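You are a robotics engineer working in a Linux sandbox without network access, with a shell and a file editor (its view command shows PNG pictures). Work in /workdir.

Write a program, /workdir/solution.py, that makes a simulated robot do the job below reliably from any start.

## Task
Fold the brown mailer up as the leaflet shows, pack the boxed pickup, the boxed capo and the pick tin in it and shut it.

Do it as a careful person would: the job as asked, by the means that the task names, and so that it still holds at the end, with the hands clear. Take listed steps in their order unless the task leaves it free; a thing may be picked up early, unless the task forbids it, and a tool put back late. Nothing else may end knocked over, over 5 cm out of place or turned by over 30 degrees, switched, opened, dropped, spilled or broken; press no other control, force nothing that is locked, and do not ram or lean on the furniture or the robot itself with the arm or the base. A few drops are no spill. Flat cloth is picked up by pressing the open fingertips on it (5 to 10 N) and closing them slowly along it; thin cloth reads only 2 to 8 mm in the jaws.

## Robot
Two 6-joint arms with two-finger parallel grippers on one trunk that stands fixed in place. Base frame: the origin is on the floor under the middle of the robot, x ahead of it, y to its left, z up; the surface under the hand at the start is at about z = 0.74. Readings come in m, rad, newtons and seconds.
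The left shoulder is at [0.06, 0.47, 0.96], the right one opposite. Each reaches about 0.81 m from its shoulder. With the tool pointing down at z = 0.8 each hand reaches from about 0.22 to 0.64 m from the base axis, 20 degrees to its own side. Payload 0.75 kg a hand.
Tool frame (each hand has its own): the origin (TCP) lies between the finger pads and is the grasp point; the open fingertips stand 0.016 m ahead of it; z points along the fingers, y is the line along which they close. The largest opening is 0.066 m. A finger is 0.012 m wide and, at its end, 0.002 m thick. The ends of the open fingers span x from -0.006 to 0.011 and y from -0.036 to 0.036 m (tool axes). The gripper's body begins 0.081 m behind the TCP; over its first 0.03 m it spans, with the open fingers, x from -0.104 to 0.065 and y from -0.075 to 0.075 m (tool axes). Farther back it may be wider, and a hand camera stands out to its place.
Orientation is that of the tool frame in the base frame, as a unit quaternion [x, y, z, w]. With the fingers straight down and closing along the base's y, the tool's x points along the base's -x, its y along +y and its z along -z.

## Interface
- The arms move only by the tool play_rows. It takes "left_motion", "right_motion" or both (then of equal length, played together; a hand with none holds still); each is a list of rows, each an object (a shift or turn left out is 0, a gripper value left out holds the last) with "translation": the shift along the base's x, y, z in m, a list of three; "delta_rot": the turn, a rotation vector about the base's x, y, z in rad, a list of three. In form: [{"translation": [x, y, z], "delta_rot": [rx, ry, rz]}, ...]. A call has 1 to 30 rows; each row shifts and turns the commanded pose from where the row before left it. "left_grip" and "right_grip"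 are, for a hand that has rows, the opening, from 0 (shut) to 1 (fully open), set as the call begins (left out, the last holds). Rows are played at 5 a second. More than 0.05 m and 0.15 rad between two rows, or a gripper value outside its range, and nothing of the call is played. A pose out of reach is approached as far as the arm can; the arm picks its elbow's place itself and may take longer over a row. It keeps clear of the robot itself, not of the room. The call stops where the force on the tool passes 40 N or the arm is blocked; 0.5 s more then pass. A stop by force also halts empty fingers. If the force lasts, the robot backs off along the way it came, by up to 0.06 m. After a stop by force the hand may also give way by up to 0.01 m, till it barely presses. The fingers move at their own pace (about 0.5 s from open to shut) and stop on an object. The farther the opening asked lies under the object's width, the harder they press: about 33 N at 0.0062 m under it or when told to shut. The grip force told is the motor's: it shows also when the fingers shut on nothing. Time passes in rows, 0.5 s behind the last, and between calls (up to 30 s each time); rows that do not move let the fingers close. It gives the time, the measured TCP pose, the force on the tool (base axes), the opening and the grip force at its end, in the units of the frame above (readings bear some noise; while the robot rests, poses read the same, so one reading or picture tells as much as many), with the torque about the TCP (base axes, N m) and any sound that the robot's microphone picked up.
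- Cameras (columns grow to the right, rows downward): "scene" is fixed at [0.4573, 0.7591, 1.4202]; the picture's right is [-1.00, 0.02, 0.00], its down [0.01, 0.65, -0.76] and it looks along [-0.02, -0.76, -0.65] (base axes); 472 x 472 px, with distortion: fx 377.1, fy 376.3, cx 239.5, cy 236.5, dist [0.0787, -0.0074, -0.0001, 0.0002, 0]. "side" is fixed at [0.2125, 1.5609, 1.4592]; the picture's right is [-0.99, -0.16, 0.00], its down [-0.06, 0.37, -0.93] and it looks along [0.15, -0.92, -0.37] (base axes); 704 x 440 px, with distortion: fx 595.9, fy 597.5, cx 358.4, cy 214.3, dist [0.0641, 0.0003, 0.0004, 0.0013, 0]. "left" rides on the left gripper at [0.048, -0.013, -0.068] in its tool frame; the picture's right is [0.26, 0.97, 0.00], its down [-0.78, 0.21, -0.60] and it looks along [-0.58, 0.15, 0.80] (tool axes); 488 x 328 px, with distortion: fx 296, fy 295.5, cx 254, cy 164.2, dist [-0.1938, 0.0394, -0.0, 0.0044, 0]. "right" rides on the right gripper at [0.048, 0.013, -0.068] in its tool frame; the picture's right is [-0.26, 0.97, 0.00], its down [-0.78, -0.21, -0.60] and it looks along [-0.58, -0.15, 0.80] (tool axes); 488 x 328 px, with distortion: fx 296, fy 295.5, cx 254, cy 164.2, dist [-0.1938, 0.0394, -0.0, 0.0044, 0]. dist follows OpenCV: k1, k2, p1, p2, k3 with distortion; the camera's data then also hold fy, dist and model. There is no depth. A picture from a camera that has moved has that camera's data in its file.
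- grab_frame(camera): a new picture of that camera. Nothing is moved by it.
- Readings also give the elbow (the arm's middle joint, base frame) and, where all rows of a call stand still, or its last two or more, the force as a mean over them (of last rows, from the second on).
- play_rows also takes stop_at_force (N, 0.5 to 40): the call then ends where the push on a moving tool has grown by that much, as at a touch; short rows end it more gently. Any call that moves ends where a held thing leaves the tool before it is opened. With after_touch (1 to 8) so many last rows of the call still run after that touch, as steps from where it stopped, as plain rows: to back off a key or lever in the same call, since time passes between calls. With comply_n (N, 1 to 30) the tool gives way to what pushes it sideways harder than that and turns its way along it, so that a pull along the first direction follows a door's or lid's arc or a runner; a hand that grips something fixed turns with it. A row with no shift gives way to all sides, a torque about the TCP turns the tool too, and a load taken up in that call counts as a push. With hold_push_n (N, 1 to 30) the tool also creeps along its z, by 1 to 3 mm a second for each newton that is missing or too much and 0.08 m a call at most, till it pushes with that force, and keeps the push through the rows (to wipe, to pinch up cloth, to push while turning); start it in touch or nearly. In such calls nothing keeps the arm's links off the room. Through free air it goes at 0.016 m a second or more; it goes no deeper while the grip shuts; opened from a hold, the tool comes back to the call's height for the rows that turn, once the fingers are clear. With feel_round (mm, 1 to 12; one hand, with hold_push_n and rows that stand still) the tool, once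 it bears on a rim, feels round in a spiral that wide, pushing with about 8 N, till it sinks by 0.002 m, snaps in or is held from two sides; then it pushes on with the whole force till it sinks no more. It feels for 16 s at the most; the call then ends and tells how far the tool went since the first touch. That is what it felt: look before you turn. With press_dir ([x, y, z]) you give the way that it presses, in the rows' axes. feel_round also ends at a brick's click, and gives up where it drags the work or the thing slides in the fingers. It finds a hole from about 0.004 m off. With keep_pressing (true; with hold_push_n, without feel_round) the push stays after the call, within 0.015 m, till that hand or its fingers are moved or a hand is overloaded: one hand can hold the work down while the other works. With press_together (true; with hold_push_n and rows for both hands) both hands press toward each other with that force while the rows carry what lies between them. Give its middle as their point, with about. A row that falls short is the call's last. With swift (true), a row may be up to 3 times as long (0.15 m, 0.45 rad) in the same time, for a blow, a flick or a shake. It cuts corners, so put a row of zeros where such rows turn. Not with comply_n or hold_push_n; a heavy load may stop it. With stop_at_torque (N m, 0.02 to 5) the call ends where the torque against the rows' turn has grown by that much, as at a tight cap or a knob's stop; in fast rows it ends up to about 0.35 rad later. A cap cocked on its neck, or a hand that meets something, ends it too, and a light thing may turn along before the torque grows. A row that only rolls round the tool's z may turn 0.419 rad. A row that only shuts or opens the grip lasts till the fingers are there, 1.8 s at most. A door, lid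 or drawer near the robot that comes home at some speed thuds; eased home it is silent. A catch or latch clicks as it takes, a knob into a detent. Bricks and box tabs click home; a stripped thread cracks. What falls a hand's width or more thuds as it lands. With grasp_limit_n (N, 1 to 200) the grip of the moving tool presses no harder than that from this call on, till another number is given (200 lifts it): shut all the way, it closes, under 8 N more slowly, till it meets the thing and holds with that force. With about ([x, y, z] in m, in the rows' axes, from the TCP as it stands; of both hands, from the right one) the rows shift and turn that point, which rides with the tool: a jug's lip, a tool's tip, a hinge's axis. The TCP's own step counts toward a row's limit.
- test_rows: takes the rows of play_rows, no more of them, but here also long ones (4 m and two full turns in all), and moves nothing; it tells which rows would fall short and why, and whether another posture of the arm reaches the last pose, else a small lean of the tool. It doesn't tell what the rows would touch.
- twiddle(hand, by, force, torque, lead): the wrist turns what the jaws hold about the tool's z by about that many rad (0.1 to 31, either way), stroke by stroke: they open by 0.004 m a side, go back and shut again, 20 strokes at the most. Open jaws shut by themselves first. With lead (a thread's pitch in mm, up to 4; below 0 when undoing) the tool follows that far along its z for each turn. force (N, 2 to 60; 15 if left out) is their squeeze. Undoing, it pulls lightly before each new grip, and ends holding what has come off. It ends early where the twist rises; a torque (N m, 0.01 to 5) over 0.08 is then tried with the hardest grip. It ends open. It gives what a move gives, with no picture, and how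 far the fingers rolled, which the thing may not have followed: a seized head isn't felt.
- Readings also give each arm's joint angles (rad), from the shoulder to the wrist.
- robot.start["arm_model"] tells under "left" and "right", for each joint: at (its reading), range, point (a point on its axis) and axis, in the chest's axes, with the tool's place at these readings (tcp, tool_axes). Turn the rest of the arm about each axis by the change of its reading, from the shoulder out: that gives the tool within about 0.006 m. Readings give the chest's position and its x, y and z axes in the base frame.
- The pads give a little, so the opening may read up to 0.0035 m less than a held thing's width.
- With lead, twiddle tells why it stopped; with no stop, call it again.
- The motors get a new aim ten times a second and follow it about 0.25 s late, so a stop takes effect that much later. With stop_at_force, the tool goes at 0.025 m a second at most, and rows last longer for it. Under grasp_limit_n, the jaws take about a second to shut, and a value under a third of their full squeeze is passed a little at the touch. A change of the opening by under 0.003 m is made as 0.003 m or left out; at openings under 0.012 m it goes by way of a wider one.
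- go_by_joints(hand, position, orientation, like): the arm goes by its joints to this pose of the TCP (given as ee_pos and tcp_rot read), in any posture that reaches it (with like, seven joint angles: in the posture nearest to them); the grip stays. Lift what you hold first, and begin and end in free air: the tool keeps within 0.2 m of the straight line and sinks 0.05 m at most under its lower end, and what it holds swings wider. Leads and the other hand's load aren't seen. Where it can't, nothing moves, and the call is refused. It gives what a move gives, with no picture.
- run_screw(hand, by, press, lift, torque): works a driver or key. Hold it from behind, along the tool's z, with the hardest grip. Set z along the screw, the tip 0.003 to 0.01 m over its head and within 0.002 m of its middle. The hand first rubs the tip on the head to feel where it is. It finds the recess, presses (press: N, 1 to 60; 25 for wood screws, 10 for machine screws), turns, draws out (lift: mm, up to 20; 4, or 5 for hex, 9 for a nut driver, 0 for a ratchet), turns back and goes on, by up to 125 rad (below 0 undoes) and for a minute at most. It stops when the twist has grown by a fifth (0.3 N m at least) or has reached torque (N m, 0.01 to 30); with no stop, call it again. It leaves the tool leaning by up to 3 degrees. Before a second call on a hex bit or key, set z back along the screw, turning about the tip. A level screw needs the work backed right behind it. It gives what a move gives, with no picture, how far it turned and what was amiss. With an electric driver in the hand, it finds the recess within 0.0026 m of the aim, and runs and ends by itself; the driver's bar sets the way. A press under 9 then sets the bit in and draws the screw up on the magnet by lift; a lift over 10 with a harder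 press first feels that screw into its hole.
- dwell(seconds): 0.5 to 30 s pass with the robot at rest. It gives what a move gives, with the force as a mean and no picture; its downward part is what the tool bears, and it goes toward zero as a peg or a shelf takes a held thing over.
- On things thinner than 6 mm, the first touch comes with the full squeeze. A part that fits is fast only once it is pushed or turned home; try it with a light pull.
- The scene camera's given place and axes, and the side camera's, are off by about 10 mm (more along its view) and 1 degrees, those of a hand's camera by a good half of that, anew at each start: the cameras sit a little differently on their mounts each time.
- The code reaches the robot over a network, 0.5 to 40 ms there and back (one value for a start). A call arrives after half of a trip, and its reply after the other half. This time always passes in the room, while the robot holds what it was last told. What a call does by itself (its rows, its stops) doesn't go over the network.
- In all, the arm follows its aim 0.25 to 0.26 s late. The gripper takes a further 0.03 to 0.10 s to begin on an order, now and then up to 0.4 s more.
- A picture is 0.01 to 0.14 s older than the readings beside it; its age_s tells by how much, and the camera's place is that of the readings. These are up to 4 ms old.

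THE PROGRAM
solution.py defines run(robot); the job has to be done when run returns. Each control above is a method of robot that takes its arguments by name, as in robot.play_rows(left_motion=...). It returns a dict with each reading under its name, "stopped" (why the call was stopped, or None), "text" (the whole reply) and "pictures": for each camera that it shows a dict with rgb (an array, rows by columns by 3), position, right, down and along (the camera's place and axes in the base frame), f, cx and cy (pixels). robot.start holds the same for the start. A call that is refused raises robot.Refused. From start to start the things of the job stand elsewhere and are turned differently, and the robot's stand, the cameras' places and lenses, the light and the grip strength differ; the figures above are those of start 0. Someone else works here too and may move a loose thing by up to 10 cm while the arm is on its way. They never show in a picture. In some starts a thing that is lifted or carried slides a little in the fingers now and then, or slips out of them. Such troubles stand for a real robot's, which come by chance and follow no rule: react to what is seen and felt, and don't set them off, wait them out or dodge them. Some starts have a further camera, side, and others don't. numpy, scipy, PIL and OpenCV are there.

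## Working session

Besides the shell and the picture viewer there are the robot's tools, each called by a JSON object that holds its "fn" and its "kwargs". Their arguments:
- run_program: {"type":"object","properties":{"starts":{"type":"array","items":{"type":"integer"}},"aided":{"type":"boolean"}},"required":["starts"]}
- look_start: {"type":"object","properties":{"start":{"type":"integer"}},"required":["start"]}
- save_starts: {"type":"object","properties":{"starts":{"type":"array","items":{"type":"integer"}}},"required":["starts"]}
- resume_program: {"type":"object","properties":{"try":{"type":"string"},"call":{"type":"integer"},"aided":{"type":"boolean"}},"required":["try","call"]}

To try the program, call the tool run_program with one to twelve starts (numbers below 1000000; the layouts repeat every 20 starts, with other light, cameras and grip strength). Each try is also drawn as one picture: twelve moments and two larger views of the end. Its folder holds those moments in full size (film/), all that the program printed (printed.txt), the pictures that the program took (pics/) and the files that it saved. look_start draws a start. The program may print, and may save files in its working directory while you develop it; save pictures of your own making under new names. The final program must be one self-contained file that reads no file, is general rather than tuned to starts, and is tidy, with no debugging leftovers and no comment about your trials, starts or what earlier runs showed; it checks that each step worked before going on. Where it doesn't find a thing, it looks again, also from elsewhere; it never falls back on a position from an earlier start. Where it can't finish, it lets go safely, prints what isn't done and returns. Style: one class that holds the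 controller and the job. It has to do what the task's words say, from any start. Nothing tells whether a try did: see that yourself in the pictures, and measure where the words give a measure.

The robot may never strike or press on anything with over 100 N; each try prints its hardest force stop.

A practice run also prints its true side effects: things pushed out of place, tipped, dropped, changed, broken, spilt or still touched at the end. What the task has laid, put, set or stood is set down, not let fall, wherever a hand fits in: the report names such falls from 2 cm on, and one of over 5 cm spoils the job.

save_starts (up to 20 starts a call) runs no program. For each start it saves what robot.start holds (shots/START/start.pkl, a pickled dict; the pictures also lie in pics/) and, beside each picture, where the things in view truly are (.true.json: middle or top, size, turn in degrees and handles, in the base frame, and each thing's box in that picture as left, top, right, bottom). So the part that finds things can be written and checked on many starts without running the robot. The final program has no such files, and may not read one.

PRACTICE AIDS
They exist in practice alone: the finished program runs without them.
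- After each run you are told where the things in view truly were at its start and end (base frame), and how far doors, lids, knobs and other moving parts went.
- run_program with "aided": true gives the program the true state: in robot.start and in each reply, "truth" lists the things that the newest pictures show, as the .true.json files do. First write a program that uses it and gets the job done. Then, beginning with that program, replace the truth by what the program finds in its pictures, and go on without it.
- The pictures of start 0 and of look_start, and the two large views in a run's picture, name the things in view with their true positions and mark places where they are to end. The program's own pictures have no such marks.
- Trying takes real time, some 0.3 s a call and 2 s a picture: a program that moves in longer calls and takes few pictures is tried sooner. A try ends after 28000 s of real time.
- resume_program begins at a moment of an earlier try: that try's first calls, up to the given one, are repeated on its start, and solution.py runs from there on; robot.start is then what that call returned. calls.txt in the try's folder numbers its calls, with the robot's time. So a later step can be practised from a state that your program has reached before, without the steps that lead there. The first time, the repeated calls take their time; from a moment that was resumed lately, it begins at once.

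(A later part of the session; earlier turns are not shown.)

```bash
cd /workdir; cat src/a_head.py src/b_arm.py
```

```text
"""Fold a roll-end mailer from its flat blank, pack three goods in it and shut it.

Lengths are in mm and angles in degrees, but joint angles in rad. A pose is a 4 x 4 matrix; a hand's
pose has the tool's axes and its origin between the fingertips. The mailer's frame lies on the table
under the middle of its floor, with y toward the lid.
"""
import cv2
import numpy as np
from scipy.spatial.transform import Rotation

X, Y, UP = np.eye(3)
HANDS = ('left', 'right')
SIDE = {'left': -1, 'right': 1}
OTHER = {'left': 'right', 'right': 'left'}
TABLE = 740.0
OPEN = 66.0


class Trouble(Exception):
    """A step did not work."""


def unit(v):
    v = np.asarray(v, float)
    return v / np.linalg.norm(v, axis=-1, keepdims=True)


def cos_sin(angle):
    return np.cos(np.radians(angle)), np.sin(np.radians(angle))


def pose_of(rot=np.eye(3), origin=(0, 0, 0)):
    shape = np.broadcast_shapes(np.shape(rot)[:-2], np.shape(origin)[:-1])
    pose = np.zeros(shape + (4, 4))
    pose[..., :3, :3], pose[..., :3, 3], pose[..., 3, 3] = rot, origin, 1
    return pose


def shift(*by):
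    return pose_of(origin=np.asarray(by[0] if len(by) == 1 else by, float))


def spin(axis, angle, about=(0, 0, 0)):
    """The turn by an angle about a line."""
    rot = Rotation.from_rotvec(np.multiply.outer(np.radians(angle), unit(axis))).as_matrix()
    return pose_of(rot, np.asarray(about, float) - rot @ np.asarray(about, float))


def apply(pose, points):
    return np.asarray(points, float) @ np.swapaxes(pose[..., :3, :3], -1, -2) + (
        pose[..., None, :3, 3] if pose.ndim > 2 else pose[:3, 3])


def inverse(pose):
    return np.linalg.inv(pose)


def turn_between(a, b):
    return Rotation.from_matrix(b[:3, :3] @ a[:3, :3].T).as_rotvec()


def blend(a, b, part):
    rot = Rotation.from_rotvec(turn_between(a, b) * part).as_matrix() @ a[:3, :3]
    return pose_of(rot, a[:3, 3] + part * (b[:3, 3] - a[:3, 3]))


def on_table(x, y, yaw):
    return shift(np.stack([x, y, np.full(np.shape(x), TABLE)], -1)) @ spin(UP, yaw)


def spot_of(pose):
    return np.array([pose[0, 3], pose[1, 3], np.degrees(np.arctan2(pose[1, 0], pose[0, 0]))])


def hand_pose(tip, camera, lean=0, toward=0):
    """Fingers down with the camera's side at one bearing, then leant toward another."""
    x = np.array([*cos_sin(camera), 0])
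    upright = pose_of(np.c_[x, np.cross(-UP, x), -UP])
    return shift(tip) @ spin([*cos_sin(toward + 90), 0], lean) @ upright


# The blank: for each panel its parent, a point of its crease, the way it points and its outline.
def oblong(x0, x1, y0, y1):
    return [(x0, y0), (x1, y0), (x1, y1), (x0, y1)]


def cut_out():
    ear = [(100, 64.3), (153.5, 64.3), (158.5, 69), (158.5, 113), (133, 126), (100, 128.3)]
    wing = [(92.8, 133), (102, 134.5), (112, 138.7), (122, 145.5), (132, 155.5), (143, 169), (153, 183.5),
            (153, 222.3), (92.8, 243.5)]
    panels = {
        'floor': (None, (0, 0), (0, 1), oblong(-103.2, 103.2, -61.6, 61.6)),
        'front': ('floor', (0, -61.6), (0, -1), oblong(-100, 100, -130.7, -61.6)),
        'back': ('floor', (0, 61.6), (0, 1), oblong(-100, 100, 61.6, 130.5)),
        'lid': ('back', (0, 130.5), (0, 1), oblong(-92.8, 92.8, 130.5, 250.2)),
        'tuck': ('lid', (0, 250.2), (0, 1), [(-88.5, 250.2), (88.5, 250.2), (88.5, 300), (85, 308.5), (76, 312.3),
                                             (-76, 312.3), (-85, 308.5), (-88.5, 300)])}
    for name, side in SIDE.items():
        for part, parent, crease, outline in (
                ('front ear', 'front', 100, np.multiply(ear, (1, -1))), ('back ear', 'back', 100, ear),
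                ('wing', 'lid', 92.8, wing), ('outer', 'floor', 103.2, oblong(103.2, 172.4, -62.3, 62.3)),
                ('top', name + ' outer', 172.4, oblong(172.4, 179.1, -55.5, 55.5)),
                ('inner', name + ' top', 179.1, oblong(179.1, 244.5, -55.5, 55.5))):
            panels[f'{name} {part}'] = parent, (side * crease, 0), (side, 0), np.multiply(outline, (side, 1))
    return panels


PANELS = cut_out()
CARD = 3.0


def crease(name, angle):
    """What folding a panel by an angle does to it, in the axes of the flat blank."""
    _, point, way, _ = PANELS[name]
    return spin(np.cross([*way, 0], UP), angle, [*point, CARD / 2])


def panel_poses(folds):
    poses = {None: np.eye(4)}
    for name, (parent, *_) in PANELS.items():
        poses[name] = poses[parent] @ crease(name, folds[name]) if folds.get(name) else poses[parent]
    return poses


# The arms: waist, shoulder, elbow, forearm roll, wrist pitch and wrist roll.
TCP_TO_TIP = shift(2.5, 0, 16)
WRIST_TO_TOOL = np.array([[0, 0, 1.0], [0, 1, 0], [-1, 0, 0]])
JOINT_STIFFNESS = np.array([75, 265, 227, 14, 37, 14.0]) * 1000
JOINT_SAG = np.array([0, 0.042, 0.021, 0.07, 0.055, 0]) / 1000
JOINT_FRICTION = np.array([0.0028, 0, 0.0073, 0.0027, 0.0034, 0.003])
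SHOULDER_FRICTION = 0.03 / 1000
PLATFORM_EDGE, PLATFORM_TOP = 180, 833
GRIPPER_BLOCKS = np.array([((-27, -76, -118), (23, 76, -91)), ((35, -34, -108), (60, 34, -84)),
                           ((-118, -30, -153), (-27, 30, -106)), ((-35, -35, -246), (30, 35, -118))], float)
GRIPPER_CORNERS = np.array([(x, y, z) for block in GRIPPER_BLOCKS
                            for x in block[:, 0] for y in block[:, 1] for z in block[:, 2]])


class MailerPacker:
    """The controller of both arms, and the job."""

    def __init__(self, robot):
        self.robot = robot
        self.reading = robot.start
        self.shoulder, self.links, self.limits = {}, {}, {}
        for hand in HANDS:
            self.read_arm_model(hand, robot.start['arm_model'][hand])
        self.offset = {hand: np.zeros(6) for hand in HANDS}
        self.bias = {hand: np.zeros(6) for hand in HANDS}
        self.push = {hand: np.zeros(3) for hand in HANDS}
        self.sent, self.goal, self.aim, self.lag = {}, {}, {}, {}
        self.box = np.eye(4)
        self.folds = dict.fromkeys(PANELS, 0.0)

    # ---- kinematics

    def read_arm_model(self, hand, model):
        chest = np.array(self.reading['chest_position']) * 1000
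        points = np.array(model['point']) * 1000 + chest
        tcp = np.array(model['tcp']) * 1000 + chest
        self.shoulder[hand] = points[1]
        self.links[hand] = np.linalg.norm([points[3] - points[1], points[5] - points[3], tcp - points[5]], axis=1)
        tool = Rotation.from_matrix(np.transpose(model['tool_axes'])).as_matrix()
        zero = self.joints(hand, pose_of(tool, tcp) @ TCP_TO_TIP) - np.delete(model['at'], 2)
        self.limits[hand] = np.delete(model['range'], 2, axis=0) + (zero * [0, 1, 1, 0, 0, 0])[:, None]

    def joints(self, hand, pose):
        """The joint angles for poses of the fingertips; the elbow's is negative out of reach."""
        upper, fore, tool = self.links[hand]
        wrist = (pose @ inverse(TCP_TO_TIP))[..., :3, 3] - tool * pose[..., :3, 2] - self.shoulder[hand]
        far = np.linalg.norm(wrist, axis=-1)
        bend = np.arccos(np.clip((far ** 2 - upper ** 2 - fore ** 2) / (2 * upper * fore), -1, 1))
        waist = np.arctan2(wrist[..., 1], wrist[..., 0])
        dip = -np.arcsin(wrist[..., 2] / far) - np.arctan2(fore * np.sin(bend), upper + fore * np.cos(bend))
        forearm = spin(UP, np.degrees(waist)) @ spin(Y, np.degrees(dip + bend))
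        m = np.swapaxes(forearm[..., :3, :3], -1, -2) @ pose[..., :3, :3] @ WRIST_TO_TOOL.T
        return np.stack([waist, dip, bend - np.maximum(0, far - upper - fore) / 100,
                         np.arctan2(m[..., 1, 0], -m[..., 2, 0]), np.arccos(np.clip(m[..., 0, 0], -1, 1)),
                         np.arctan2(m[..., 0, 1], m[..., 0, 2])], -1)

    def chain(self, hand, joints):
        """The pose of the fingertips, and each joint's axis and place."""
        rot, place, axes, places = np.eye(3), self.shoulder[hand], [], []
        upper, fore, tool = self.links[hand]
        for axis, angle, length in zip((UP, Y, Y, X, Y, X), joints, (0, upper, fore, 0, 0, tool)):
            axes.append(rot @ axis)
            places.append(place)
            rot = rot @ cv2.Rodrigues(axis * angle)[0]
            place = place + length * rot[:, 0]
        return pose_of(rot @ WRIST_TO_TOOL, place) @ TCP_TO_TIP, np.array(axes), np.array(places)

    def slack(self, hand, poses):
        """How much room (about in rad) a run of poses leaves to the arm's limits and to its platform."""
        q = self.joints(hand, poses)
        q[..., 5] = np.unwrap(q[..., 5], axis=-1)
        low, high = self.limits[hand].T
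        corners = apply(poses, GRIPPER_CORNERS)
        platform = np.maximum(corners[..., 0] - PLATFORM_EDGE, corners[..., 2] - PLATFORM_TOP).min(-1)
        return np.min([high[1] - q[..., 1], (q[..., 2] - 0.25) / 2, high[2] - q[..., 2], 2.4 - abs(q[..., 3]),
                       high[4] - q[..., 4], q[..., 4] - 0.1, high[5] - abs(q[..., 5]), (platform - 12) / 200],
                      axis=(0, -1))

    # ---- readings

    def read_pose(self, hand):
        rot = Rotation.from_quat(self.reading[hand + '_tcp_rot']).as_matrix()
        return pose_of(rot, np.array(self.reading[hand + '_ee_pos']) * 1000) @ TCP_TO_TIP

    def read_joints(self, hand):
        return self.joints(hand, self.read_pose(hand))

    def tip(self, hand):
        """Where the fingertips truly are."""
        return self.chain(hand, self.read_joints(hand) + self.offset[hand])[0]

    def width(self, hand):
        return self.reading[hand + '_gripper_width'] * 1000

    def call(self, control, **arguments):
        reply = getattr(self.robot, control)(**arguments)
        if 'left_ee_pos' in reply:
            self.reading = reply
        return reply

    def wait(self, seconds):
        self.call('dwell', seconds=seconds)

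    # ---- motion

    def give(self, hand, joints):
        """Each joint's sag, the band in which its friction holds it, and its lever on the fingertips."""
        pose, axes, places = self.chain(hand, joints)
        weight = np.cross(axes, pose[:3, 3] - 116 * pose[:3, 2] - places)[:, 2]
        band = JOINT_FRICTION + SHOULDER_FRICTION * abs(weight) * np.eye(6)[1]
        return weight * JOINT_SAG + self.bias[hand], band, np.cross(axes, pose[:3, 3] - places)

    def resume(self, hand, sent):
        """Take up control of a hand from where it stands."""
        joints = self.read_joints(hand)
        sag, band, _ = self.give(hand, joints)
        self.sent[hand], self.goal[hand], self.aim[hand] = sent, self.tip(hand), joints
        self.push[hand] = np.zeros(3)
        self.lag[hand] = np.clip((self.joints(hand, sent) - joints - sag) / band, -1, 1)

    def order(self, hand, pose, push):
        """The pose to send, so that the soft arm comes to a pose and pushes there with a force."""
        joints = self.joints(hand, pose) - self.offset[hand]
        sag, band, levers = self.give(hand, joints)
        aim = joints + levers @ push / JOINT_STIFFNESS
        self.lag[hand] = np.clip(self.lag[hand] + (aim - self.aim[hand]) / 0.0012, -1, 1)
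        self.goal[hand], self.aim[hand], self.push[hand] = pose, aim, push
        return self.chain(hand, aim + sag + band * self.lag[hand])[0]

    def rows_to(self, hand, pose, count):
        a, b = self.sent[hand] @ inverse(TCP_TO_TIP), pose @ inverse(TCP_TO_TIP)
        self.sent[hand] = pose
        return [{'translation': ((b - a)[:3, 3] / count / 1000).tolist(),
                 'delta_rot': (turn_between(a, b) / count).tolist()}] * count

    def steps_between(self, a, b, step, turn):
        return int(np.ceil(max(np.linalg.norm((b - a)[:3, 3]) / step,
                               np.degrees(np.linalg.norm(turn_between(a, b))) / turn, 1e-6)))

    def move_hands(self, ways, step=25, turn=6, push=None, grip=None, squeeze=None, least=1):
        """Lead one hand or both through poses, of which each has as many; a push grows along the first leg."""
        rows = {hand: [] for hand in ways}
        for leg in zip(*ways.values()):
            begin = {hand: (self.goal[hand], self.push[hand]) for hand in ways}
            count = max(least, *(self.steps_between(begin[hand][0], pose, step, turn) for hand, pose in zip(ways, leg)))
            for part in np.arange(1, count + 1) / count:
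                orders = {}
                for hand, pose in zip(ways, leg):
                    start, force = begin[hand]
                    if push is not None:
                        force = force + part * (np.asarray(push, float) - force)
                    pose = blend(start, pose, part)
                    if self.slack(hand, pose[None]) < -0.1:
                        raise Trouble(f'the {hand} hand cannot reach {pose[:3, 3].round()}')
                    orders[hand] = self.order(hand, pose, force)
                split = max(self.steps_between(self.sent[hand], pose, 46, 8.4) for hand, pose in orders.items())
                for hand, pose in orders.items():
                    rows[hand] += self.rows_to(hand, pose, split)
        for first in range(0, len(next(iter(rows.values()))), 30):
            arguments = {hand + '_motion': rows[hand][first:first + 30] for hand in ways}
            if grip is not None:
                arguments.update({hand + '_grip': grip / OPEN for hand in ways}, grasp_limit_n=squeeze or 200)
            stopped = self.call('play_rows', **arguments)['stopped']
            if stopped:
                for hand in ways:
                    self.resume(hand, self.read_pose(hand))
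                raise Trouble(f'the arm was stopped: {stopped}')

    def move(self, hand, *way, **how):
        self.move_hands({hand: way or [self.goal[hand]]}, **how)

    def correct(self, hand):
        """Take out what the model of sag and friction has missed."""
        if np.linalg.norm((self.tip(hand) - self.goal[hand])[:3, 3]) > 1:
            joints = self.read_joints(hand)
            error = self.aim[hand] - joints
            sag, band, _ = self.give(hand, joints)
            strain = self.joints(hand, self.sent[hand]) - joints - sag
            self.lag[hand] = np.where(abs(error) > 0.0015, np.sign(error), self.lag[hand])
            short = (np.sign(error) == np.sign(strain)) & (abs(strain) > band)
            self.bias[hand] += short * 0.6 * np.clip(strain - band * self.lag[hand], -0.005, 0.005)
            self.move(hand)

    def go_home(self, hand):
        pose = hand_pose((330, -300 * SIDE[hand], 950), 180)
        tcp = pose @ inverse(TCP_TO_TIP)
        self.call('go_by_joints', hand=hand, position=(tcp[:3, 3] / 1000).tolist(),
                  orientation=Rotation.from_matrix(tcp[:3, :3]).as_quat().tolist())
        self.resume(hand, pose)

    def raised(self, hand, pose, height):
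        """A pose over the given one that the arm can take, leaning more toward its shoulder if it must."""
        high = shift(UP * max(0, TABLE + height - pose[2, 3])) @ pose
        axis = np.cross(UP, self.shoulder[hand] - high[:3, 3])
        tries = np.array([spin(axis, angle, high[:3, 3]) @ high for angle in (0, 5, -5, 10, -10, 15, 20, 30, 40)])
        return tries[np.argmax(np.minimum(self.slack(hand, tries[:, None]), 0.06))]

    def travel(self, hand, pose, height=110, grip=None):
        """Go up, across and down to a pose, turning the wrist the way that its joints allow."""
        a, b = self.raised(hand, self.goal[hand], height), self.raised(hand, pose, height)
        qa, qb = self.joints(hand, a), self.joints(hand, b)
        way = [a]
        count = int(abs(qb - qa).max() / 0.12) + 1
        for part in np.arange(1, count + 1) / count:
            rot = self.chain(hand, qa + part * (qb - qa))[0][:3, :3]
            way.append(self.raised(hand, pose_of(rot, blend(a, b, part)[:3, 3]), 0))
        self.move(hand, *way, step=40, turn=7.5, push=(0, 0, 0))
        self.move(hand, pose, step=30, grip=grip)

    def park(self, hand):
        y = max(330, self.box[1, 3] + 270) if hand == 'left' else -280
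        self.travel(hand, hand_pose((350, y, 930), 180), height=150)
```

```bash
cd /workdir; cat dev/base.py dev/ctl.py dev/ops.py mk.sh
```

```text
import numpy as np, cv2, time, pickle
from scipy.spatial.transform import Rotation as Rot
np.set_printoptions(precision=4,suppress=True,linewidth=200)
def unit(v):
    v=np.array(v,float); return v/np.linalg.norm(v)
def tool(z, x):
    z=unit(z);x=np.array(x,float);x=unit(x-z*(x@z))
    return np.c_[x,np.cross(z,x),z]
def rv(v): return Rot.from_rotvec(v).as_matrix()
def logR(R): return Rot.from_matrix(R).as_rotvec()
IDX=[0,1,3,4,5,6]
class Arm:
    def __init__(s,m,chest=np.array([0,0.0002,0.9601])):
        s.at=np.array(m['at'])[IDX];s.pt=np.array(m['point'])[IDX]+chest;s.ax=np.array(m['axis'])[IDX];s.ax/=np.linalg.norm(s.ax,axis=1)[:,None]
        s.rng=np.array(m['range'])[IDX];s.tcp=np.array(m['tcp'])+chest;s.R0=Rot.from_matrix(np.array(m['tool_axes']).T).as_matrix()
    def fk(s,q,jac=False):
        R=np.eye(3);t=np.zeros(3);P=[];A=[]
        for a,p,d in zip(s.ax,s.pt,q-s.at):
            P.append(R@p+t);A.append(R@a)
            Q=rv(a*d);t=R@(p-Q@p)+t;R=R@Q
        p=R@s.tcp+t
        if jac:
            A=np.array(A);return p,R@s.R0,np.vstack([np.cross(A,p-np.array(P)).T,A.T]),np.array(P)
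        return p,R@s.R0
    def ik(s,p,R,q):
        q=q.copy()
        for i in range(30):
            a,B,J,_=s.fk(q,True);e=np.r_[p-a,Rot.from_matrix(R@B.T).as_rotvec()]
            if np.abs(e).max()<1e-6:break
            d=np.linalg.solve(J.T@J+1e-6*np.eye(6),J.T@e);q+=d/max(1,np.abs(d).max()/.3)
        return q
class Dev:
    def __init__(s,robot):
        s.r=robot; s.cmd={}; s.arm={h:Arm(robot.start['arm_model'][h]) for h in('left','right')}; s.last=robot.start; s.truth={}; s.log=[]; s.note(robot.start); s.n=0
    def note(s,r):
        if 'left_ee_pos' in r: s.last=r
        for t in r.get('truth',[]) or []: s.truth[t['name']]=t
        s.log.append({k:v for k,v in r.items() if k not in('pictures','text')}); s.log[-1]['cmd']=dict(s.cmd)
        return r
    def pose(s,h):
        return np.array(s.last[h+'_ee_pos']),Rot.from_quat(s.last[h+'_tcp_rot']).as_matrix()
    def rows(s,p,R,way,step,turn):
        out=[]
        for q,Q in way:
            q=np.array(q,float);Q=R if Q is None else Q
            w=logR(Q@R.T);n=max(1,int(np.ceil(max(np.linalg.norm(q-p)/step,np.linalg.norm(w)/turn))))
            out+=[{'translation':list((q-p)/n),'delta_rot':list(w/n)}]*n
            p,R=q,Q
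        return out
    def play(s,h,rows,grip=None,**k):
        for i in range(0,len(rows),30):
            a={h+'_motion':rows[i:i+30]}
            if grip is not None:a[h+'_grip']=grip
            if h in s.cmd:
                p,R=s.cmd[h]
                for w in rows[i:i+30]: p=p+w['translation'];R=rv(w['delta_rot'])@R
                s.cmd[h]=(p,R)
            r=s.note(s.r.play_rows(**a,**k))
            if r['stopped']: raise Exception('STOP '+h+r['stopped'][:200])
        return r
    def move(s,h,way,grip=None,step=0.03,turn=0.12,**k):
        return s.play(h,s.rows(*s.cmd.get(h,s.pose(h)),way,step,turn),grip,**k)
    def by(s,h,d,n=1,w=(0,0,0),**k):
        return s.play(h,[{'translation':list(np.array(d)/n),'delta_rot':list(np.array(w)/n)}]*n,**k)
    def go(s,h,p,R,**k):
        try:
            r=s.r.go_by_joints(hand=h,position=list(p),orientation=list(Rot.from_matrix(R).as_quat()),**k); s.cmd[h]=(np.array(p,float),R); return s.note(r)
        except s.r.Refused as e: print('REF',e)
    def pic(s,c):
        r=s.note(s.r.grab_frame(camera=c)); p=r['pictures'][c]
        s.log[-1]['pic']=(c,p); return p
    def show(s,h,tag=''):
        print(tag,h,np.array(s.last[h+'_ee_pos']),'F',s.last[h+'_contact_force'],'w',s.last[h+'_gripper_width'])
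    def save(s): pickle.dump(s.log,open('log.pkl','wb'))
    def box(s):
        m=s.truth['brown mailer'];a=np.radians(m['yaw'])
        return np.r_[m['centre'][:2],0.74],rv([0,0,a])
    def angles(s):
        return {k[13:]:t['now'] for k,t in s.truth.items() if 'now' in t}
TIP=np.array([0.0025,0,0.016])
STIFF=np.array([75,265,227,14,37,14.])
BIAS={'left':np.array([-1.2,0,1,1,0,-1.3])/1e3,'right':np.array([1.2,0,-1,1,0,-1.3])/1e3}
Z={'translation':[0,0,0],'delta_rot':[0,0,0]}
class Ctl(Dev):
    def setup(s,dq):
        s.dq={h:np.radians(v) for h,v in dq.items()};s.bias={h:BIAS[h].copy() for h in dq};s.push={h:np.zeros(3) for h in dq};s.off={h:TIP for h in dq};s.side={};s.goal={};s.ref={}
        for h,sg in(('left',1),('right',-1)):
            s.go(h,[0.33,0.3*sg,0.95],tool([0,0,-1],[-1,0,0]));s.sync(h)
    def sync(s,h):
        q=s.q(h);s.push[h]=np.zeros(3);sag,band,_=s.model(h,q);s.goal[h]=s.tip(h);s.ref[h]=q
        s.side[h]=np.clip((s.arm[h].ik(*s.cmd[h],q)-q-sag)/band,-1,1)
    def q(s,h): return s.arm[h].ik(*s.pose(h),np.array(s.last[h+'_joint angles'])[IDX])
    def tip(s,h):
        p,R=s.arm[h].fk(s.q(h)+s.dq[h]);return p+R@s.off[h],R
    def use(s,h,off):
        p,R=s.goal[h];s.goal[h]=(p+R@(off-s.off[h]),R);s.off[h]=np.array(off)
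    def model(s,h,q):
        t,T,J,P=s.arm[h].fk(q,True);g=np.cross(J[3:].T,t-.1*T[:,2]-P)[:,2]
        return g*np.array([0,.042,.021,.07,.055,0])+s.bias[h],np.array([.0028,.03*abs(g[1]),.0073,.0027,.0034,.003]),np.cross(J[3:].T,t+T@s.off[h]-P)
    def plan(s,h,way,step,turn,least=1):
        tip=s.off[h];A=s.arm[h];p,R=s.goal[h];f=s.push[h];q=s.q(h);c=s.cmd[h];rows=[];side=s.side[h].copy();ref=s.ref[h]
        for w in way:
            a,B,F=(list(w)+[None]*2)[:3]
            a=p if a is None else np.array(a,float);B=R if B is None else B;F=f if F is None else np.array(F,float)
            w=logR(B@R.T);n=max(least,int(np.ceil(max(np.linalg.norm(a-p)/step,np.linalg.norm(w)/turn,np.linalg.norm(F-f)/3))))
            for u in np.arange(1,n+1)/n:
                T=rv(w*u)@R;t=p+u*(a-p)-T@tip
                qn=A.ik(t,T,q+s.dq[h])
                if np.linalg.norm(A.fk(qn)[0]-t)>1e-3 or (qn<A.rng[:,0]).any() or (qn>A.rng[:,1]).any():raise Exception(f'UNREACH {h} {t} {qn}')
                q=qn-s.dq[h];sag,band,Jt=s.model(h,q);new=q+Jt@(f+u*(F-f))/STIFF
                side=np.clip(side+(new-ref)/0.0012,-1,1);ref=new
                cn=A.fk(ref+sag+band*side)
                dp=cn[0]-c[0];dw=logR(cn[1]@c[1].T);m=int(max(np.linalg.norm(dp)/.049,np.linalg.norm(dw)/.148))+1
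                rows+=[{'translation':list(dp/m),'delta_rot':list(dw/m)}]*m;c=cn
            p,R,f=a,B,F
        s.side[h]=side;s.goal[h]=(p,R);s.push[h]=f;s.ref[h]=ref
        return rows
    def mv(s,h,way,grip=None,step=0.025,turn=0.1,fix=0,least=1,**k):
        r=s.play(h,s.plan(h,way,step,turn,least),grip,**k)
        if r['stopped']:s.sync(h)
        for i in range(fix):
            if np.linalg.norm(s.tip(h)[0]-s.goal[h][0])<0.001:break
            q=s.q(h);e=s.ref[h]-q;sag,band,_=s.model(h,q)
            seen=s.arm[h].ik(*s.cmd[h],q)-q-sag
            s.side[h]=np.where(abs(e)>.0015,np.sign(e),s.side[h])
            s.bias[h]+=np.where(np.sign(e)==np.sign(seen),0.6*np.clip(seen-band*s.side[h],-.005,.005)*(abs(seen)>band),0)
            r=s.play(h,s.plan(h,[s.goal[h]],step,turn))
        return r
    def both(s,wl,wr,step=0.02,turn=0.1,least=1,**k):
        a=s.plan('left',wl,step,turn,least);b=s.plan('right',wr,step,turn,least)
        n=max(len(a),len(b));a+=[Z]*(n-len(a));b+=[Z]*(n-len(b))
        for i in range(0,n,30):
            for h,rows in(('left',a),('right',b)):
                p,R=s.cmd[h]
                for w in rows[i:i+30]: p=p+w['translation'];R=rv(w['delta_rot'])@R
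                s.cmd[h]=(p,R)
            r=s.note(s.r.play_rows(left_motion=a[i:i+30],right_motion=b[i:i+30],**k))
            if r['stopped']:print('STOP',r['stopped'])
    def st(s,h,tag=''):
        o,M=s.box();p=s.tip(h)[0]
        print(tag,h[0],(M.T@(p-o)*1000).round(1),'err',(M.T@(p-s.goal[h][0])*1000).round(1),'F',(M.T@s.last[h+'_contact_force']).round(0))
    def look(s,tag,*cams):
        seen={}
        for c in cams:
            s.pic(c);s.log[-1]['tag']=tag
            for t in s.log[-1].get('truth',[]):
                if 'now' in t:seen[''.join(w[0] for w in t['name'].split()[2:])]=t['now']
        m=s.truth['brown mailer']
        print(tag,m['centre'],m['yaw'],m['tilt'],' '.join(f'{k}={v:.0f}' for k,v in seen.items() if abs(v)>.5))
DQ33={'left':[.5,.3,-.4,-2.1,.5,.7],'right':[.3,0,-.1,-1.4,1.4,.6]}
def press(d,h,f,z):
    p,R=d.goal[h];p=np.r_[p[:2],z-.002];d.mv(h,[(p,R)],step=.003)
    for i in range(6):
        if d.tip(h)[0][2]-p[2]>.0018:break
        p=p-[0,0,.0015];d.mv(h,[(p,R)],step=.003)
    d.mv(h,[(np.r_[p[:2],d.tip(h)[0][2]],R,[0,0,-f])])
def unpress(d,h,up=.03):
    d.mv(h,[(None,None,[0,0,0]),(d.goal[h][0]+[0,0,up],None)],step=.01)
import sys
UP=np.array([0,0,1.]);rad=np.radians
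SH={'left':np.array([.06,.47,.96]),'right':np.array([.06,-.47,.96])}
def cs(a):return np.cos(rad(a)),np.sin(rad(a))
class Ops(Ctl):
    def W(s,*p):return s.o+s.M@(np.array(p[0] if len(p)==1 else p,float)/1000)
    def L(s,p):return s.M.T@(p-s.o)*1000
    def see(s,tag,*cams):
        s.look(tag,*cams);s.o,s.M=s.box()
    def solve(s,h,p,R):
        A=s.arm[h];t=p-R@s.off[h];v=t-.2*R[:,2]-SH[h]
        q=np.array([np.arctan2(v[1],v[0]),.4,1.,0,1.4,0]);B=A.fk(q)[1];q[5]=np.arctan2(B[:,1]@R[:,0],B[:,0]@R[:,0])*np.sign(A.ax[5]@A.R0[:,2])
        q=A.ik(t,R,q);q[5]=(q[5]+np.pi)%(2*np.pi)-np.pi
        return q if np.linalg.norm(A.fk(q)[0]-t)<5e-4 and (q>A.rng[:,0]+.05).all() and (q<A.rng[:,1]-.05).all() else None
    def face(s,h,p,z,y,roll=0):
        z=s.M@unit(z);y=s.M@np.array(y,float);best=None
        for g in(1,-1):
            R=tool(z,np.cross(g*y,z));q=s.solve(h,p,R)
            if q is not None and(best is None or abs(q[5]-roll)<best[0]):best=abs(q[5]-roll),R
        if best is None:raise Exception(f'NOFACE {h} {p} {z}')
        return best[1]
    def travel(s,h,p,R,top=.12,grip=None,fix=0):
        a,B=s.goal[h];z=max(.74+top,p[2]);a=np.r_[a[:2],max(a[2],z)];b=np.r_[p[:2],z]
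        def high(p,R):
            for u in(0,.3,.6,1):
                T=rv(np.cross(R[:,2],-UP)*u)@R;q=s.solve(h,p,T)
                if q is not None:break
            return q,T
        qa,B=high(a,B);qb,_=high(b,R)
        if qa is None or qb is None:raise Exception(f'NOTRAVEL {h} {a} {b} {qa} {qb}')
        way=[(a,B,[0,0,0])];n=int(np.abs(qb-qa).max()/.1)+1
        for u in np.arange(1,n+1)/n:
            T=s.arm[h].fk(qa+u*(qb-qa))[1];way.append((a+u*(b-a),T))
        s.mv(h,way,step=.04,turn=.125);s.mv(h,[(p,R)],grip=grip,step=.03,fix=fix)
    def park(s,h):
        s.use(h,TIP);s.travel(h,np.array([.33,.33*np.sign(SH[h][1]),.93]),tool([0,0,-1],[-1,0,0]),top=.19)
    def lean(s,h,p,least=0):
        u=unit((p-SH[h])*[1,1,0]);r=np.linalg.norm((p-SH[h])[:2]);a=max(least,np.degrees(np.arcsin(np.clip((r-.56)/.2,0,.8))))
        return tool(u*np.sin(rad(a))-UP*np.cos(rad(a)),-u)
    def hold(s,h,x,y,f=8,R=None):
        s.use(h,TIP);R=s.lean(h,s.W(x,y,0),20) if R is None else R
        s.travel(h,s.W(x,y,12),R,grip=0,fix=1);press(s,h,f,.743)
    def tell(s,h,tag):print(tag,'w',round(s.last[h+'_gripper_width']*1000),s.last[h+'_gripper_force'],end=' ');s.look('',h)
    def width(s,h):return s.last[h+'_gripper_width']*1000
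    def settle(s,h):
        for i in range(10):
            w=s.width(h);s.note(s.r.dwell(seconds=.5))
            if w-s.width(h)<.6:break
    def finger(s,h,sg,w=None):s.use(h,TIP+[0,sg*(s.width(h) if w is None else w)/2000,0])
    def lift(s,h,hinge,u,L,top,wait=0,w=0,r=42,first=45,end=15,mid=4,roll=0):
        u=np.array([*u,0.]);hinge=np.array([*hinge,0.]);U=s.M@u
        R0=s.face(h,s.W(hinge+u*(L+w)),-np.tan(rad(7))*u-UP,u,roll);sg=-np.sign(R0[2,1]);T=lambda a:rv(np.cross(U,UP)*rad(7-a))@R0
        def P(a,r,t=0):
            c,n=cs(a);C,N=cs(a/2);return s.W(hinge+u*(r*c+t*n+w*C)+UP*(1+r*n-t*c+w*N))
        for k in range(3):
            s.finger(h,sg,66);s.travel(h,s.W(hinge+u*(L+w+5+2*k)+UP*8),R0,grip=1,fix=1,top=.08 if k==0 else .02)
            p=s.W(hinge+u*(L+w+5+2*k)-UP*(1.5+k));s.mv(h,[(p,)],step=.004);out=[]
            s.mv(h,[(p-U*(.005+.002*k),)],step=.004)
            for z in np.arange(0,7+k,.7):
                g=s.width(h);s.finger(h,sg);s.mv(h,[(np.r_[s.goal[h][0][:2],p[2]+z/1000],)],grip=.3,grasp_limit_n=1.5)
                if g-s.width(h)>.6:s.settle(h)
                s.finger(h,sg);t=s.L(s.tip(h)[0])-hinge;out.append(f'{t@u-L-w:.1f},{t[2]:.1f}/{s.width(h):.0f}')
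            print(out[0],out[1],out[4],out[-1])
            e=(s.goal[h][0]-P(4,L))*[1,1,0]-U*.0015;ok=s.width(h)>24
            if ok:s.mv(h,[(P(a,L)+e,) for a in np.linspace(8,first,6)],step=.003);s.settle(h);ok=s.width(h)>24;s.tell(h,f'{first} {s.M.T@e*1000}')
            s.mv(h,[s.goal[h]],grip=1,grasp_limit_n=200,least=2);s.finger(h,sg,66)
            if ok:break
        else:raise Exception('no edge')
        s.o,s.M=s.box();s.mv(h,[(P(first-5,L+10),),(P(20,L+10),T(15)),(P(0,L+6)+UP*.002,)],step=.01)
        a0=(first-11-11*(w>0))*.5;s.finger(h,sg,58);d=UP*(.743-P(a0,L)[2])
        s.mv(h,[(P(a0,L)+d,)],grip=.55,grasp_limit_n=1.5,step=.004);s.settle(h)
        s.mv(h,[(P(a,L)+d,) for a in np.linspace(a0+5,50,6)],step=.004)
        s.finger(h,sg,36);s.mv(h,[(P(90,r,2),T(mid))],step=.005,grip=.55,grasp_limit_n=200);s.tell(h,90)
        s.mv(h,[(P(a,r,2),) for a in(100,110,120)],step=.006)
        s.mv(h,[(P(a,r,2),T(end)) for a in np.linspace(130,top,5)],step=.008);s.tell(h,'top')
        if wait:s.note(s.r.dwell(seconds=wait))
        s.mv(h,[(P(a,r,2),) for a in np.linspace(top,75,6)]+[(P(75,r+10,4)+UP*.03,)],step=.012);s.tell(h,'free')
    def pinch(s,h,p,normal,z=(0,0,-1),roll=0,top=.12,grip=0):
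        s.use(h,TIP);R=s.face(h,s.W(p),z,normal,roll);s.travel(h,s.W(p),R,top,grip=.6,fix=1);s.mv(h,[s.goal[h]],grip=grip,least=3)
    def T(s,z,x):return s.M@tool(z,x)
    def grab(s,h,p,R,top=.12,grip=0,wide=.6,F=200,back=30):
        s.use(h,TIP);p=s.W(p);s.travel(h,p-R[:,2]*back/1000,R,top,grip=wide,fix=1);s.mv(h,[(p,R)],step=.01);s.mv(h,[s.goal[h]],grip=grip,least=4 if F>9 else 9,grasp_limit_n=F)
    def release(s,h,grip=.5,up=.06):
        s.mv(h,[(None,None,[0,0,0])],grip=grip,least=2);p,R=s.goal[h];s.mv(h,[(p-R[:,2]*up,R)])
    def carry(s,h,x,y,yaw):
        p,R=s.goal[h];p=s.L(p);R=s.M.T@R;a=np.arctan2(s.M[1,0],s.M[0,0]);o=s.o.copy();way=[]
        for u in np.linspace(.1,1,10):
            s.o=o+u*(np.array([x,y,.74])-o);s.M=rv([0,0,a+u*(rad(yaw)-a)]);way.append((s.W(p),s.M@R))
        s.mv(h,way,step=.012,turn=.05)
    def swing(s,h,sx,top=148,wait=10):
        def P(a):c,n=cs(a);return np.array([sx*(100+44*c),-61.6+44*n,43])
        s.pinch(h,P(0),(0,1,0),roll=-sx*1.3);R=s.goal[h][1];s.look('pinch',h)
        s.mv(h,[(s.W(P(a)),rv([0,0,sx*rad(a)])@R) for a in np.linspace(0,top,21)],turn=.13);s.look('top',h)
        s.note(s.r.dwell(seconds=wait))
        s.mv(h,[(s.W(P(a)),rv([0,0,sx*rad(a)])@R) for a in np.linspace(top,92,9)],turn=.13)
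        s.release(h,.3);s.look('free',h)
    def check(s,name):
        s.note(s.r.dwell(seconds=.5));n=len(s.log)-1+s.n0
        pickle.dump({k:v for k,v in s.__dict__.items() if k not in('r','log')}|{'n0':n},open(f'ck_{name}.pkl','wb'));print('CHECK',name,n)
def run(robot):
    d=Ops.__new__(Ops);todo=STAGES
    if RESUME:
        sys.modules['__main__'].Arm=Arm;d.__dict__.update(pickle.load(open(f'/workdir/runs/{RESUME[0]}/ck_{RESUME[1]}.pkl','rb')));d.r=robot;d.log=[{}]
        d.arm={h:Arm(m) for h,m in d.models.items()}
        todo=STAGES[[f.__name__ for f in STAGES].index(RESUME[1])+1:]
    else:
        d.__init__(robot);d.n0=0;d.models=robot.start['arm_model'];d.setup(DQ33);d.o,d.M=d.box()
    try:
        for f in todo:
            f(d);A=d.arm;d.arm=None;d.check(f.__name__);d.arm=A
    finally:d.save()
cat dev/base.py dev/ctl.py dev/ops.py dev/$1.py > solution.py
```

```bash
cd /workdir; cat dev/geo.py dev/dry.py dev/f2.py dev/f3.py dev/sheet.py dev/vis0.py
```

```text
import numpy as np,cv2
from scipy.spatial.transform import Rotation as Rot
np.set_printoptions(precision=1,suppress=True,linewidth=200)
rad=np.radians
def rv(v): return Rot.from_rotvec(v).as_matrix()
def unit(v):v=np.array(v,float);return v/np.linalg.norm(v)
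def tool(z,x):
    z=unit(z);x=np.array(x,float);x=unit(x-z*(x@z));return np.c_[x,np.cross(z,x),z]
def rect(a,b,c,d):return [(a,c),(b,c),(b,d),(a,d)]
PAN={'base':(None,(0,0),(0,1),rect(-103.2,103.2,-61.6,61.6)),'fw':('base',(0,-61.6),(0,-1),rect(-100,100,-130.7,-61.6)),'bw':('base',(0,61.6),(0,1),rect(-100,100,61.6,130.5)),
 'l':('bw',(0,130.5),(0,1),rect(-92.8,92.8,130.5,250.2)),'tf':('l',(0,250.2),(0,1),rect(-88.5,88.5,250.2,312.3))}
EAR=[(100,64.3),(153.5,64.3),(158.5,69),(158.5,113),(133,126),(100,128.3)]
WING=[(93,243.5),(153,222.3),(153,183.5),(143,169),(132,155.5),(122,145.5),(112,138.7),(102,134.5),(93,133)]
for n,g in(('l',-1),('r',1)):
    f=lambda P,k=1:[(g*x,k*y) for x,y in P]
    PAN.update({n+'fe':('fw',(g*100,0),(g,0),f(EAR,-1)),n+'be':('bw',(g*100,0),(g,0),f(EAR)),n+'lw':('l',(g*92.8,0),(g,0),f(WING)),
     n+'ow':('base',(g*103.2,0),(g,0),f(rect(103.2,172.4,-62.3,62.3))),n+'wt':(n+'ow',(g*172.4,0),(g,0),f(rect(172.4,179.1,-55.5,55.5))),n+'iw':(n+'wt',(g*179.1,0),(g,0),f(rect(179.1,244.5,-55.5,55.5)))})
def frames(A):
    F={}
    for n,(par,h,u,_) in PAN.items():
        R,t=F.get(par,(np.eye(3),np.zeros(3)));h=np.array([*h,1.5]);Q=rv(np.cross([*u,0],[0,0,1.])*rad(A.get(n,0)));F[n]=(R@Q,R@(h-Q@h)+t)
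    return F
def at(A,n,x,y,z=1.5):R,t=frames(A)[n];return R@[x,y,z]+t
def grid(a,b,c,d,e,f,s=9):
    G=np.stack(np.meshgrid(*[np.linspace(p,q,max(2,int(abs(q-p)/s)+1)) for p,q in((a,b),(c,d),(e,f))]),-1).reshape(-1,3);return G
def hand(tip,R,w,side=1):
    """tip = middle between the finger tips, mm"""
    P={}
    for g,n in((1,'f+'),(-1,'f-')):
        P[n]=np.vstack([grid(-3.5-26.5*min(1,d/64),8.5+18.5*min(1,d/64),g*w/2,g*(w/2+2+min(d,64)*.3),16-d,16-d) for d in np.arange(0,91,6)])
    P['rail']=grid(-25,25,-76,76,-75,-102);P['cam']=grid(38,62,-34,34,-68,-92);P['house']=grid(-115,-25,-30,30,-90,-137);P['wrist']=grid(-30,30,-35,35,-102,-230,14)
    return {k:(v-[2.5,0,16])@R.T+tip for k,v in P.items()}
def clear(A,H,lim=12,skip=()):
    out={};F=frames(A)
    for n,(R,t) in F.items():
        poly=np.array(PAN[n][3],np.float32)
        for k,P in H.items():
            Q=(P-t)@R;m=abs(Q[:,2]-1.5)<lim+2
            if m.any():
                d=min(np.hypot(max(0,-cv2.pointPolygonTest(poly,(float(x),float(y)),True)),max(0,abs(z-1.5)-1.5)) for x,y,z in Q[m])
                if d<lim and (k,n) not in skip:out[k+':'+n]=round(d)
    return out
def apart(H,G):
    from scipy.spatial import cKDTree
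    return min((round(cKDTree(P).query(Q)[0].min()),k,n) for k,P in H.items() for n,Q in G.items())
def draw(scenes,file='/workdir/tmp/a.png',k=.9):
    rows=[]
    for A,Hs in scenes:
        ims=[]
        for V in(np.array([[1,0,0],[0,0,-1.]]),np.array([[1,0,0],[0,-1,0.]]),np.array([[0,1,0],[0,0,-1.]])):
            im=np.full((300,440,3),255,np.uint8);o=np.array([220,280 if V[1,2] else 150])
            for n,(R,t) in frames(A).items():cv2.polylines(im,[((np.c_[PAN[n][3],np.full(len(PAN[n][3]),1.5)]@R.T+t)@V.T*k+o).astype(np.int32)],True,(30,90,160))
            for H,c in zip(Hs,((200,0,0),(0,140,0))):
                for P in H.values():cv2.polylines(im,[cv2.convexHull((P@V.T*k+o).astype(np.int32))],True,c)
            ims.append(im)
        rows.append(np.hstack(ims))
    cv2.imwrite(file,np.vstack(rows))
import sys,pickle,json,glob,numpy as np,runpy,os,io,contextlib
from scipy.spatial.transform import Rotation as Rot
sys.path.insert(0,'/workdir/dev');import geo,traceback
class Fake:
    class Refused(Exception):pass
    def __init__(s,n,G):
        s.start=pickle.load(open(f'/workdir/shots/{n%20}/start.pkl','rb'));T={}
        for f in glob.glob(f'/workdir/shots/{n%20}/pics/*.true.json'):
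            for t in json.load(open(f))['things']:T[t['name']]=t
        s.truth=list(T.values());s.start['truth']=s.truth;s.st={k:v for k,v in s.start.items() if k not in('pictures','arm_model')};s.st['stopped']=None
        s.A={h:G['Arm'](s.start['arm_model'][h]) for h in('left','right')};s.n=0;s.ext=[];s.near={}
    def set(s,h,p,R):
        s.D=None
        IDX=[0,1,3,4,5,6];q=np.array(s.st[h+'_joint angles']);q[IDX]=s.A[h].ik(p,R,q[IDX])
        s.st[h+'_ee_pos']=list(p);s.st[h+'_tcp_rot']=list(Rot.from_matrix(R).as_quat());s.st[h+'_joint angles']=list(q)
    def play_rows(s,**k):
        for h in('left','right'):
            rows=k.get(h+'_motion') or [];assert len(rows)<=30
            for r in rows:
                assert np.linalg.norm(r['translation'])<=.05 and np.linalg.norm(r['delta_rot'])<=.15,r
                s.set(h,np.array(s.st[h+'_ee_pos'])+r['translation'],Rot.from_rotvec(r['delta_rot']).as_matrix()@Rot.from_quat(s.st[h+'_tcp_rot']).as_matrix())
                if np.linalg.norm(np.array(s.st['left_ee_pos'])-s.st['right_ee_pos'])<.33:
                    H=[]
                    for g in('left','right'):
                        p,R=s.A[g].fk(np.array(s.st[g+'_joint angles'])[[0,1,3,4,5,6]]+np.radians(G['DQ33'][g]));H.append(geo.hand((p+R@[.0025,0,.016])*1000,R,36))
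                    a=geo.apart(*H);key=tuple(t.name+str(t.lineno) for t in traceback.extract_stack() if 'solution' in t.filename)[1:3]
                    if a[0]<30:s.near[key]=min(s.near.get(key,a),a)
            if rows:
                q=np.array(s.st[h+'_joint angles']);s.ext.append((h,q[3],q[5],abs(q[4]),abs(q[6])))
            s.st[h+'_gripper_width']=.05
        s.n+=1;return dict(s.st)
    def go_by_joints(s,hand,position,orientation,**k):
        s.set(hand,np.array(position),Rot.from_quat(orientation).as_matrix());return dict(s.st)
    def grab_frame(s,camera):return {'pictures':{camera:s.start['pictures'][camera]},'truth':s.truth}
    def dwell(s,seconds):return dict(s.st)
os.chdir('/workdir/tmp')
for n in sys.argv[1:]:
    G=runpy.run_path('/workdir/solution.py');F=Fake(int(n),G)
    if G.get('RESUME'):
        sys.modules['__main__'].Arm=G['Arm'];ck=pickle.load(open('/workdir/runs/%s/ck_%s.pkl'%G['RESUME'],'rb'));F.st=dict(ck['last']);F.st.pop('truth',0);F.truth=list(ck['truth'].values())
    if 'Ops' in G:
        c=G['Ops'].carry
        def carry(d,h,x,y,yaw,c=c):
            c(d,h,x,y,yaw);m=[t for t in F.truth if t['name']=='brown mailer'][0];m['centre']=[x,y,.741];m['yaw']=yaw
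        G['Ops'].carry=carry
    try:
        with contextlib.redirect_stdout(io.StringIO()):G['run'](F)
        print(n,'ok',F.n,F.near,[(h,np.min([e[1:3] for e in F.ext if e[0]==h],0).round(2),np.max([e[2:] for e in F.ext if e[0]==h],0).round(2)) for h in {e[0] for e in F.ext}])
    except Exception as e:
        import traceback;tb=traceback.extract_tb(e.__traceback__);print(n,repr(e),[(t.lineno,t.line[:80]) for t in tb if t.name not in('<module>','run','mv','plan')])
def drag(d):pass
def shift(d,x,y,yaw):
    d.pinch('left',(-175,0,50),(1,0,0));d.carry('left',x,y,yaw);d.release('left');d.see('moved','scene')
def hooks(d):
    d.hold('right',60,0);d.see('held','scene')
    d.lift('left',(-172.4,0),(-1,0),65.4,176,w=6.7,first=55);unpress(d,'right')
    d.travel('right',d.W(240,0,100),d.goal['right'][1])
    d.hold('left',-30,0);d.see('held','scene')
    d.lift('right',(172.4,0),(1,0),65.4,176,w=6.7,first=55);unpress(d,'left');d.park('right')
def front(d):
    shift(d,.355,.07,-65)
    d.hold('right',35,112,10,R=d.M@tool([-.95,.15,-1],[1,0,0]));d.see('held','scene')
    d.lift('left',(30,-61.6),(0,-1),69.1,152,10,r=48);unpress(d,'right');d.park('right')
    d.park('left');d.see('front','scene','side')
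def backears(d):
    shift(d,.31,.09,-100)
    d.hold('right',60,80);d.see('held','scene')
    d.lift('left',(-100,92),(-1,0),58.5,152,10,r=40);unpress(d,'right');d.park('right')
    d.hold('left',-40,80);d.see('held','scene')
    d.lift('right',(100,92),(1,0),58.5,152,10,r=40);unpress(d,'left');d.park('right');d.see('ears','scene','side')
STAGES=[drag,hooks,front,backears];RESUME=('028_start33','hooks')
def hooks(d):pass
def shift(d,x,y,yaw):
    d.pinch('left',(-175,0,50),(1,0,0));d.carry('left',x,y,yaw);d.release('left');d.see('moved','scene')
def lean_x(a):return (0,np.sin(rad(a)),-np.cos(rad(a)))
def ear(d):
    shift(d,.33,.06,-90)
    d.hold('right',125,92);d.see('held','scene')
    d.lift('left',(-100,92),(-1,0),58.5,152,10,r=38);unpress(d,'right')
def back(d):
    h='left';d.park('right');d.see('held','scene');shift(d,.345,.05,-68)
    def P(a):
        c,n=cs(a);return d.W(-100,61.6+30*c-24*n,1.5+30*n+24*c+min(a,3)),d.T(lean_x(-37+a),(0,-1,0))
    d.grab(h,d.L(P(0)[0]),P(0)[1],back=45);d.tell(h,'pinch')
    for a in(30,60,88):
        d.mv(h,[P(b) for b in np.linspace(a-25,a,5)],step=.006);d.look(a,h,'side');d.st(h)
    d.note(d.r.dwell(seconds=15));d.mv(h,[P(b) for b in np.linspace(85,55,5)],step=.008);d.release(h);d.see('free',h,'scene','side')
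def front(d):
    shift(d,.39,.03,-80)
    d.hold('left',-62,-12,18,R=d.T([.2,0,-1],[0,-1,0]));d.see('held','scene')
    d.lift('right',(82,-61.6),(0,-1),69.1,154,12,r=48,end=25,roll=2.4);unpress(d,'left',.1);d.park('right')
    d.park('left');d.see('front','scene','side')
STAGES=[hooks,ear,back,front];RESUME=('032_start33','back')
import sys,pickle,cv2,numpy as np,glob
run=sorted(glob.glob(f'/workdir/runs/{sys.argv[1]}*'))[0]
L=pickle.load(open(run+'/log.pkl','rb'))
P=[(l.get('tag',''),)+l['pic'] for l in L if 'pic' in l]
sel=eval('P['+sys.argv[2]+']') if len(sys.argv)>2 and ':' in sys.argv[2] else [P[int(i)] for i in sys.argv[2].split(',')] if len(sys.argv)>2 and sys.argv[2][0].isdigit() else [p for p in P if len(sys.argv)<3 or p[1] in sys.argv[2]]
sys.path.insert(0,'/workdir/dev');from vis0 import proj
out=[];W,H=480,360
for tag,c,p in sel:
    im=p['rgb'][...,::-1]
    if c in('left','right'):im=cv2.resize(cv2.rotate(im,cv2.ROTATE_180),(W,322));im=np.vstack([im,np.zeros((H-322,W,3),np.uint8)])
    else:
        m=[t for l in L for t in l.get('truth',[]) if t['name']=='brown mailer'];ce=np.array(m[-1]['centre'] if m else [.36,.12,.74])+[0.03,0,.05]
        u=proj(p,ce);k=W/(0.62*p['f']/np.linalg.norm(ce-p['position']))
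        im=cv2.warpAffine(im,np.array([[k,0,W/2-k*u[0]],[0,k,H/2-k*u[1]]]),(W,H),flags=cv2.INTER_CUBIC)
    im=(255*(im/255.)**.75).astype(np.uint8);cv2.putText(im,f'{tag} {c}',(4,H-8),0,.6,(0,255,255),2);out.append(im)
n=min(4,len(out))
while len(out)%n:out.append(out[0]*0)
cv2.imwrite('/workdir/tmp/a.png',np.vstack([np.hstack(out[i:i+n]) for i in range(0,len(out),n)]))
print(len(P))
import numpy as np,cv2,pickle,json,glob
from scipy.spatial.transform import Rotation as Rot
np.set_printoptions(precision=4,suppress=True,linewidth=200)
def rv(v): return Rot.from_rotvec(v).as_matrix()
def campose(p): 
    R=np.c_[p['right'],p['down'],p['along']];U,S,V=np.linalg.svd(R);return np.array(p['position']),U@V
def proj(p,P,pose=None):
    c,R=pose or campose(p)
    Q=(P-c)@R; z=np.maximum(Q[...,2],1e-3);x=Q[...,0]/z;y=Q[...,1]/z
    k1,k2,p1,p2,k3=p['dist'];r=x*x+y*y;g=1+k1*r+k2*r*r+k3*r**3
    u=p['f']*(x*g+2*p1*x*y+p2*(r+2*x*x))+p['cx'];v=p['fy']*(y*g+p1*(r+2*y*y)+2*p2*x*y)+p['cy']
    bad=(Q[...,2]<1e-2)|(r>2.5)
    return np.stack([np.where(bad,-999,u),np.where(bad,-999,v)],-1)
def rect(p,o,M,res=0.001,pose=None,ext=(-.27,.27,-.15,.33)):
    X,Y=np.meshgrid(np.arange(ext[0],ext[1],res),np.arange(ext[3],ext[2],-res))
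    P=np.stack([X,Y,X*0+0.003],-1)@M.T+o
    uv=proj(p,P,pose).astype(np.float32)
    return cv2.remap(p['rgb'],uv[...,0],uv[...,1],cv2.INTER_CUBIC)
def shot(s):
    d=pickle.load(open(f'shots/{s}/start.pkl','rb'));T={}
    for f in glob.glob(f'shots/{s}/pics/*.true.json'):
        for t in json.load(open(f))['things']: T[t['name']]=t
    m=T['brown mailer']
    return d,T,np.r_[m['centre'][:2],.74],rv([0,0,np.radians(m['yaw'])])
```

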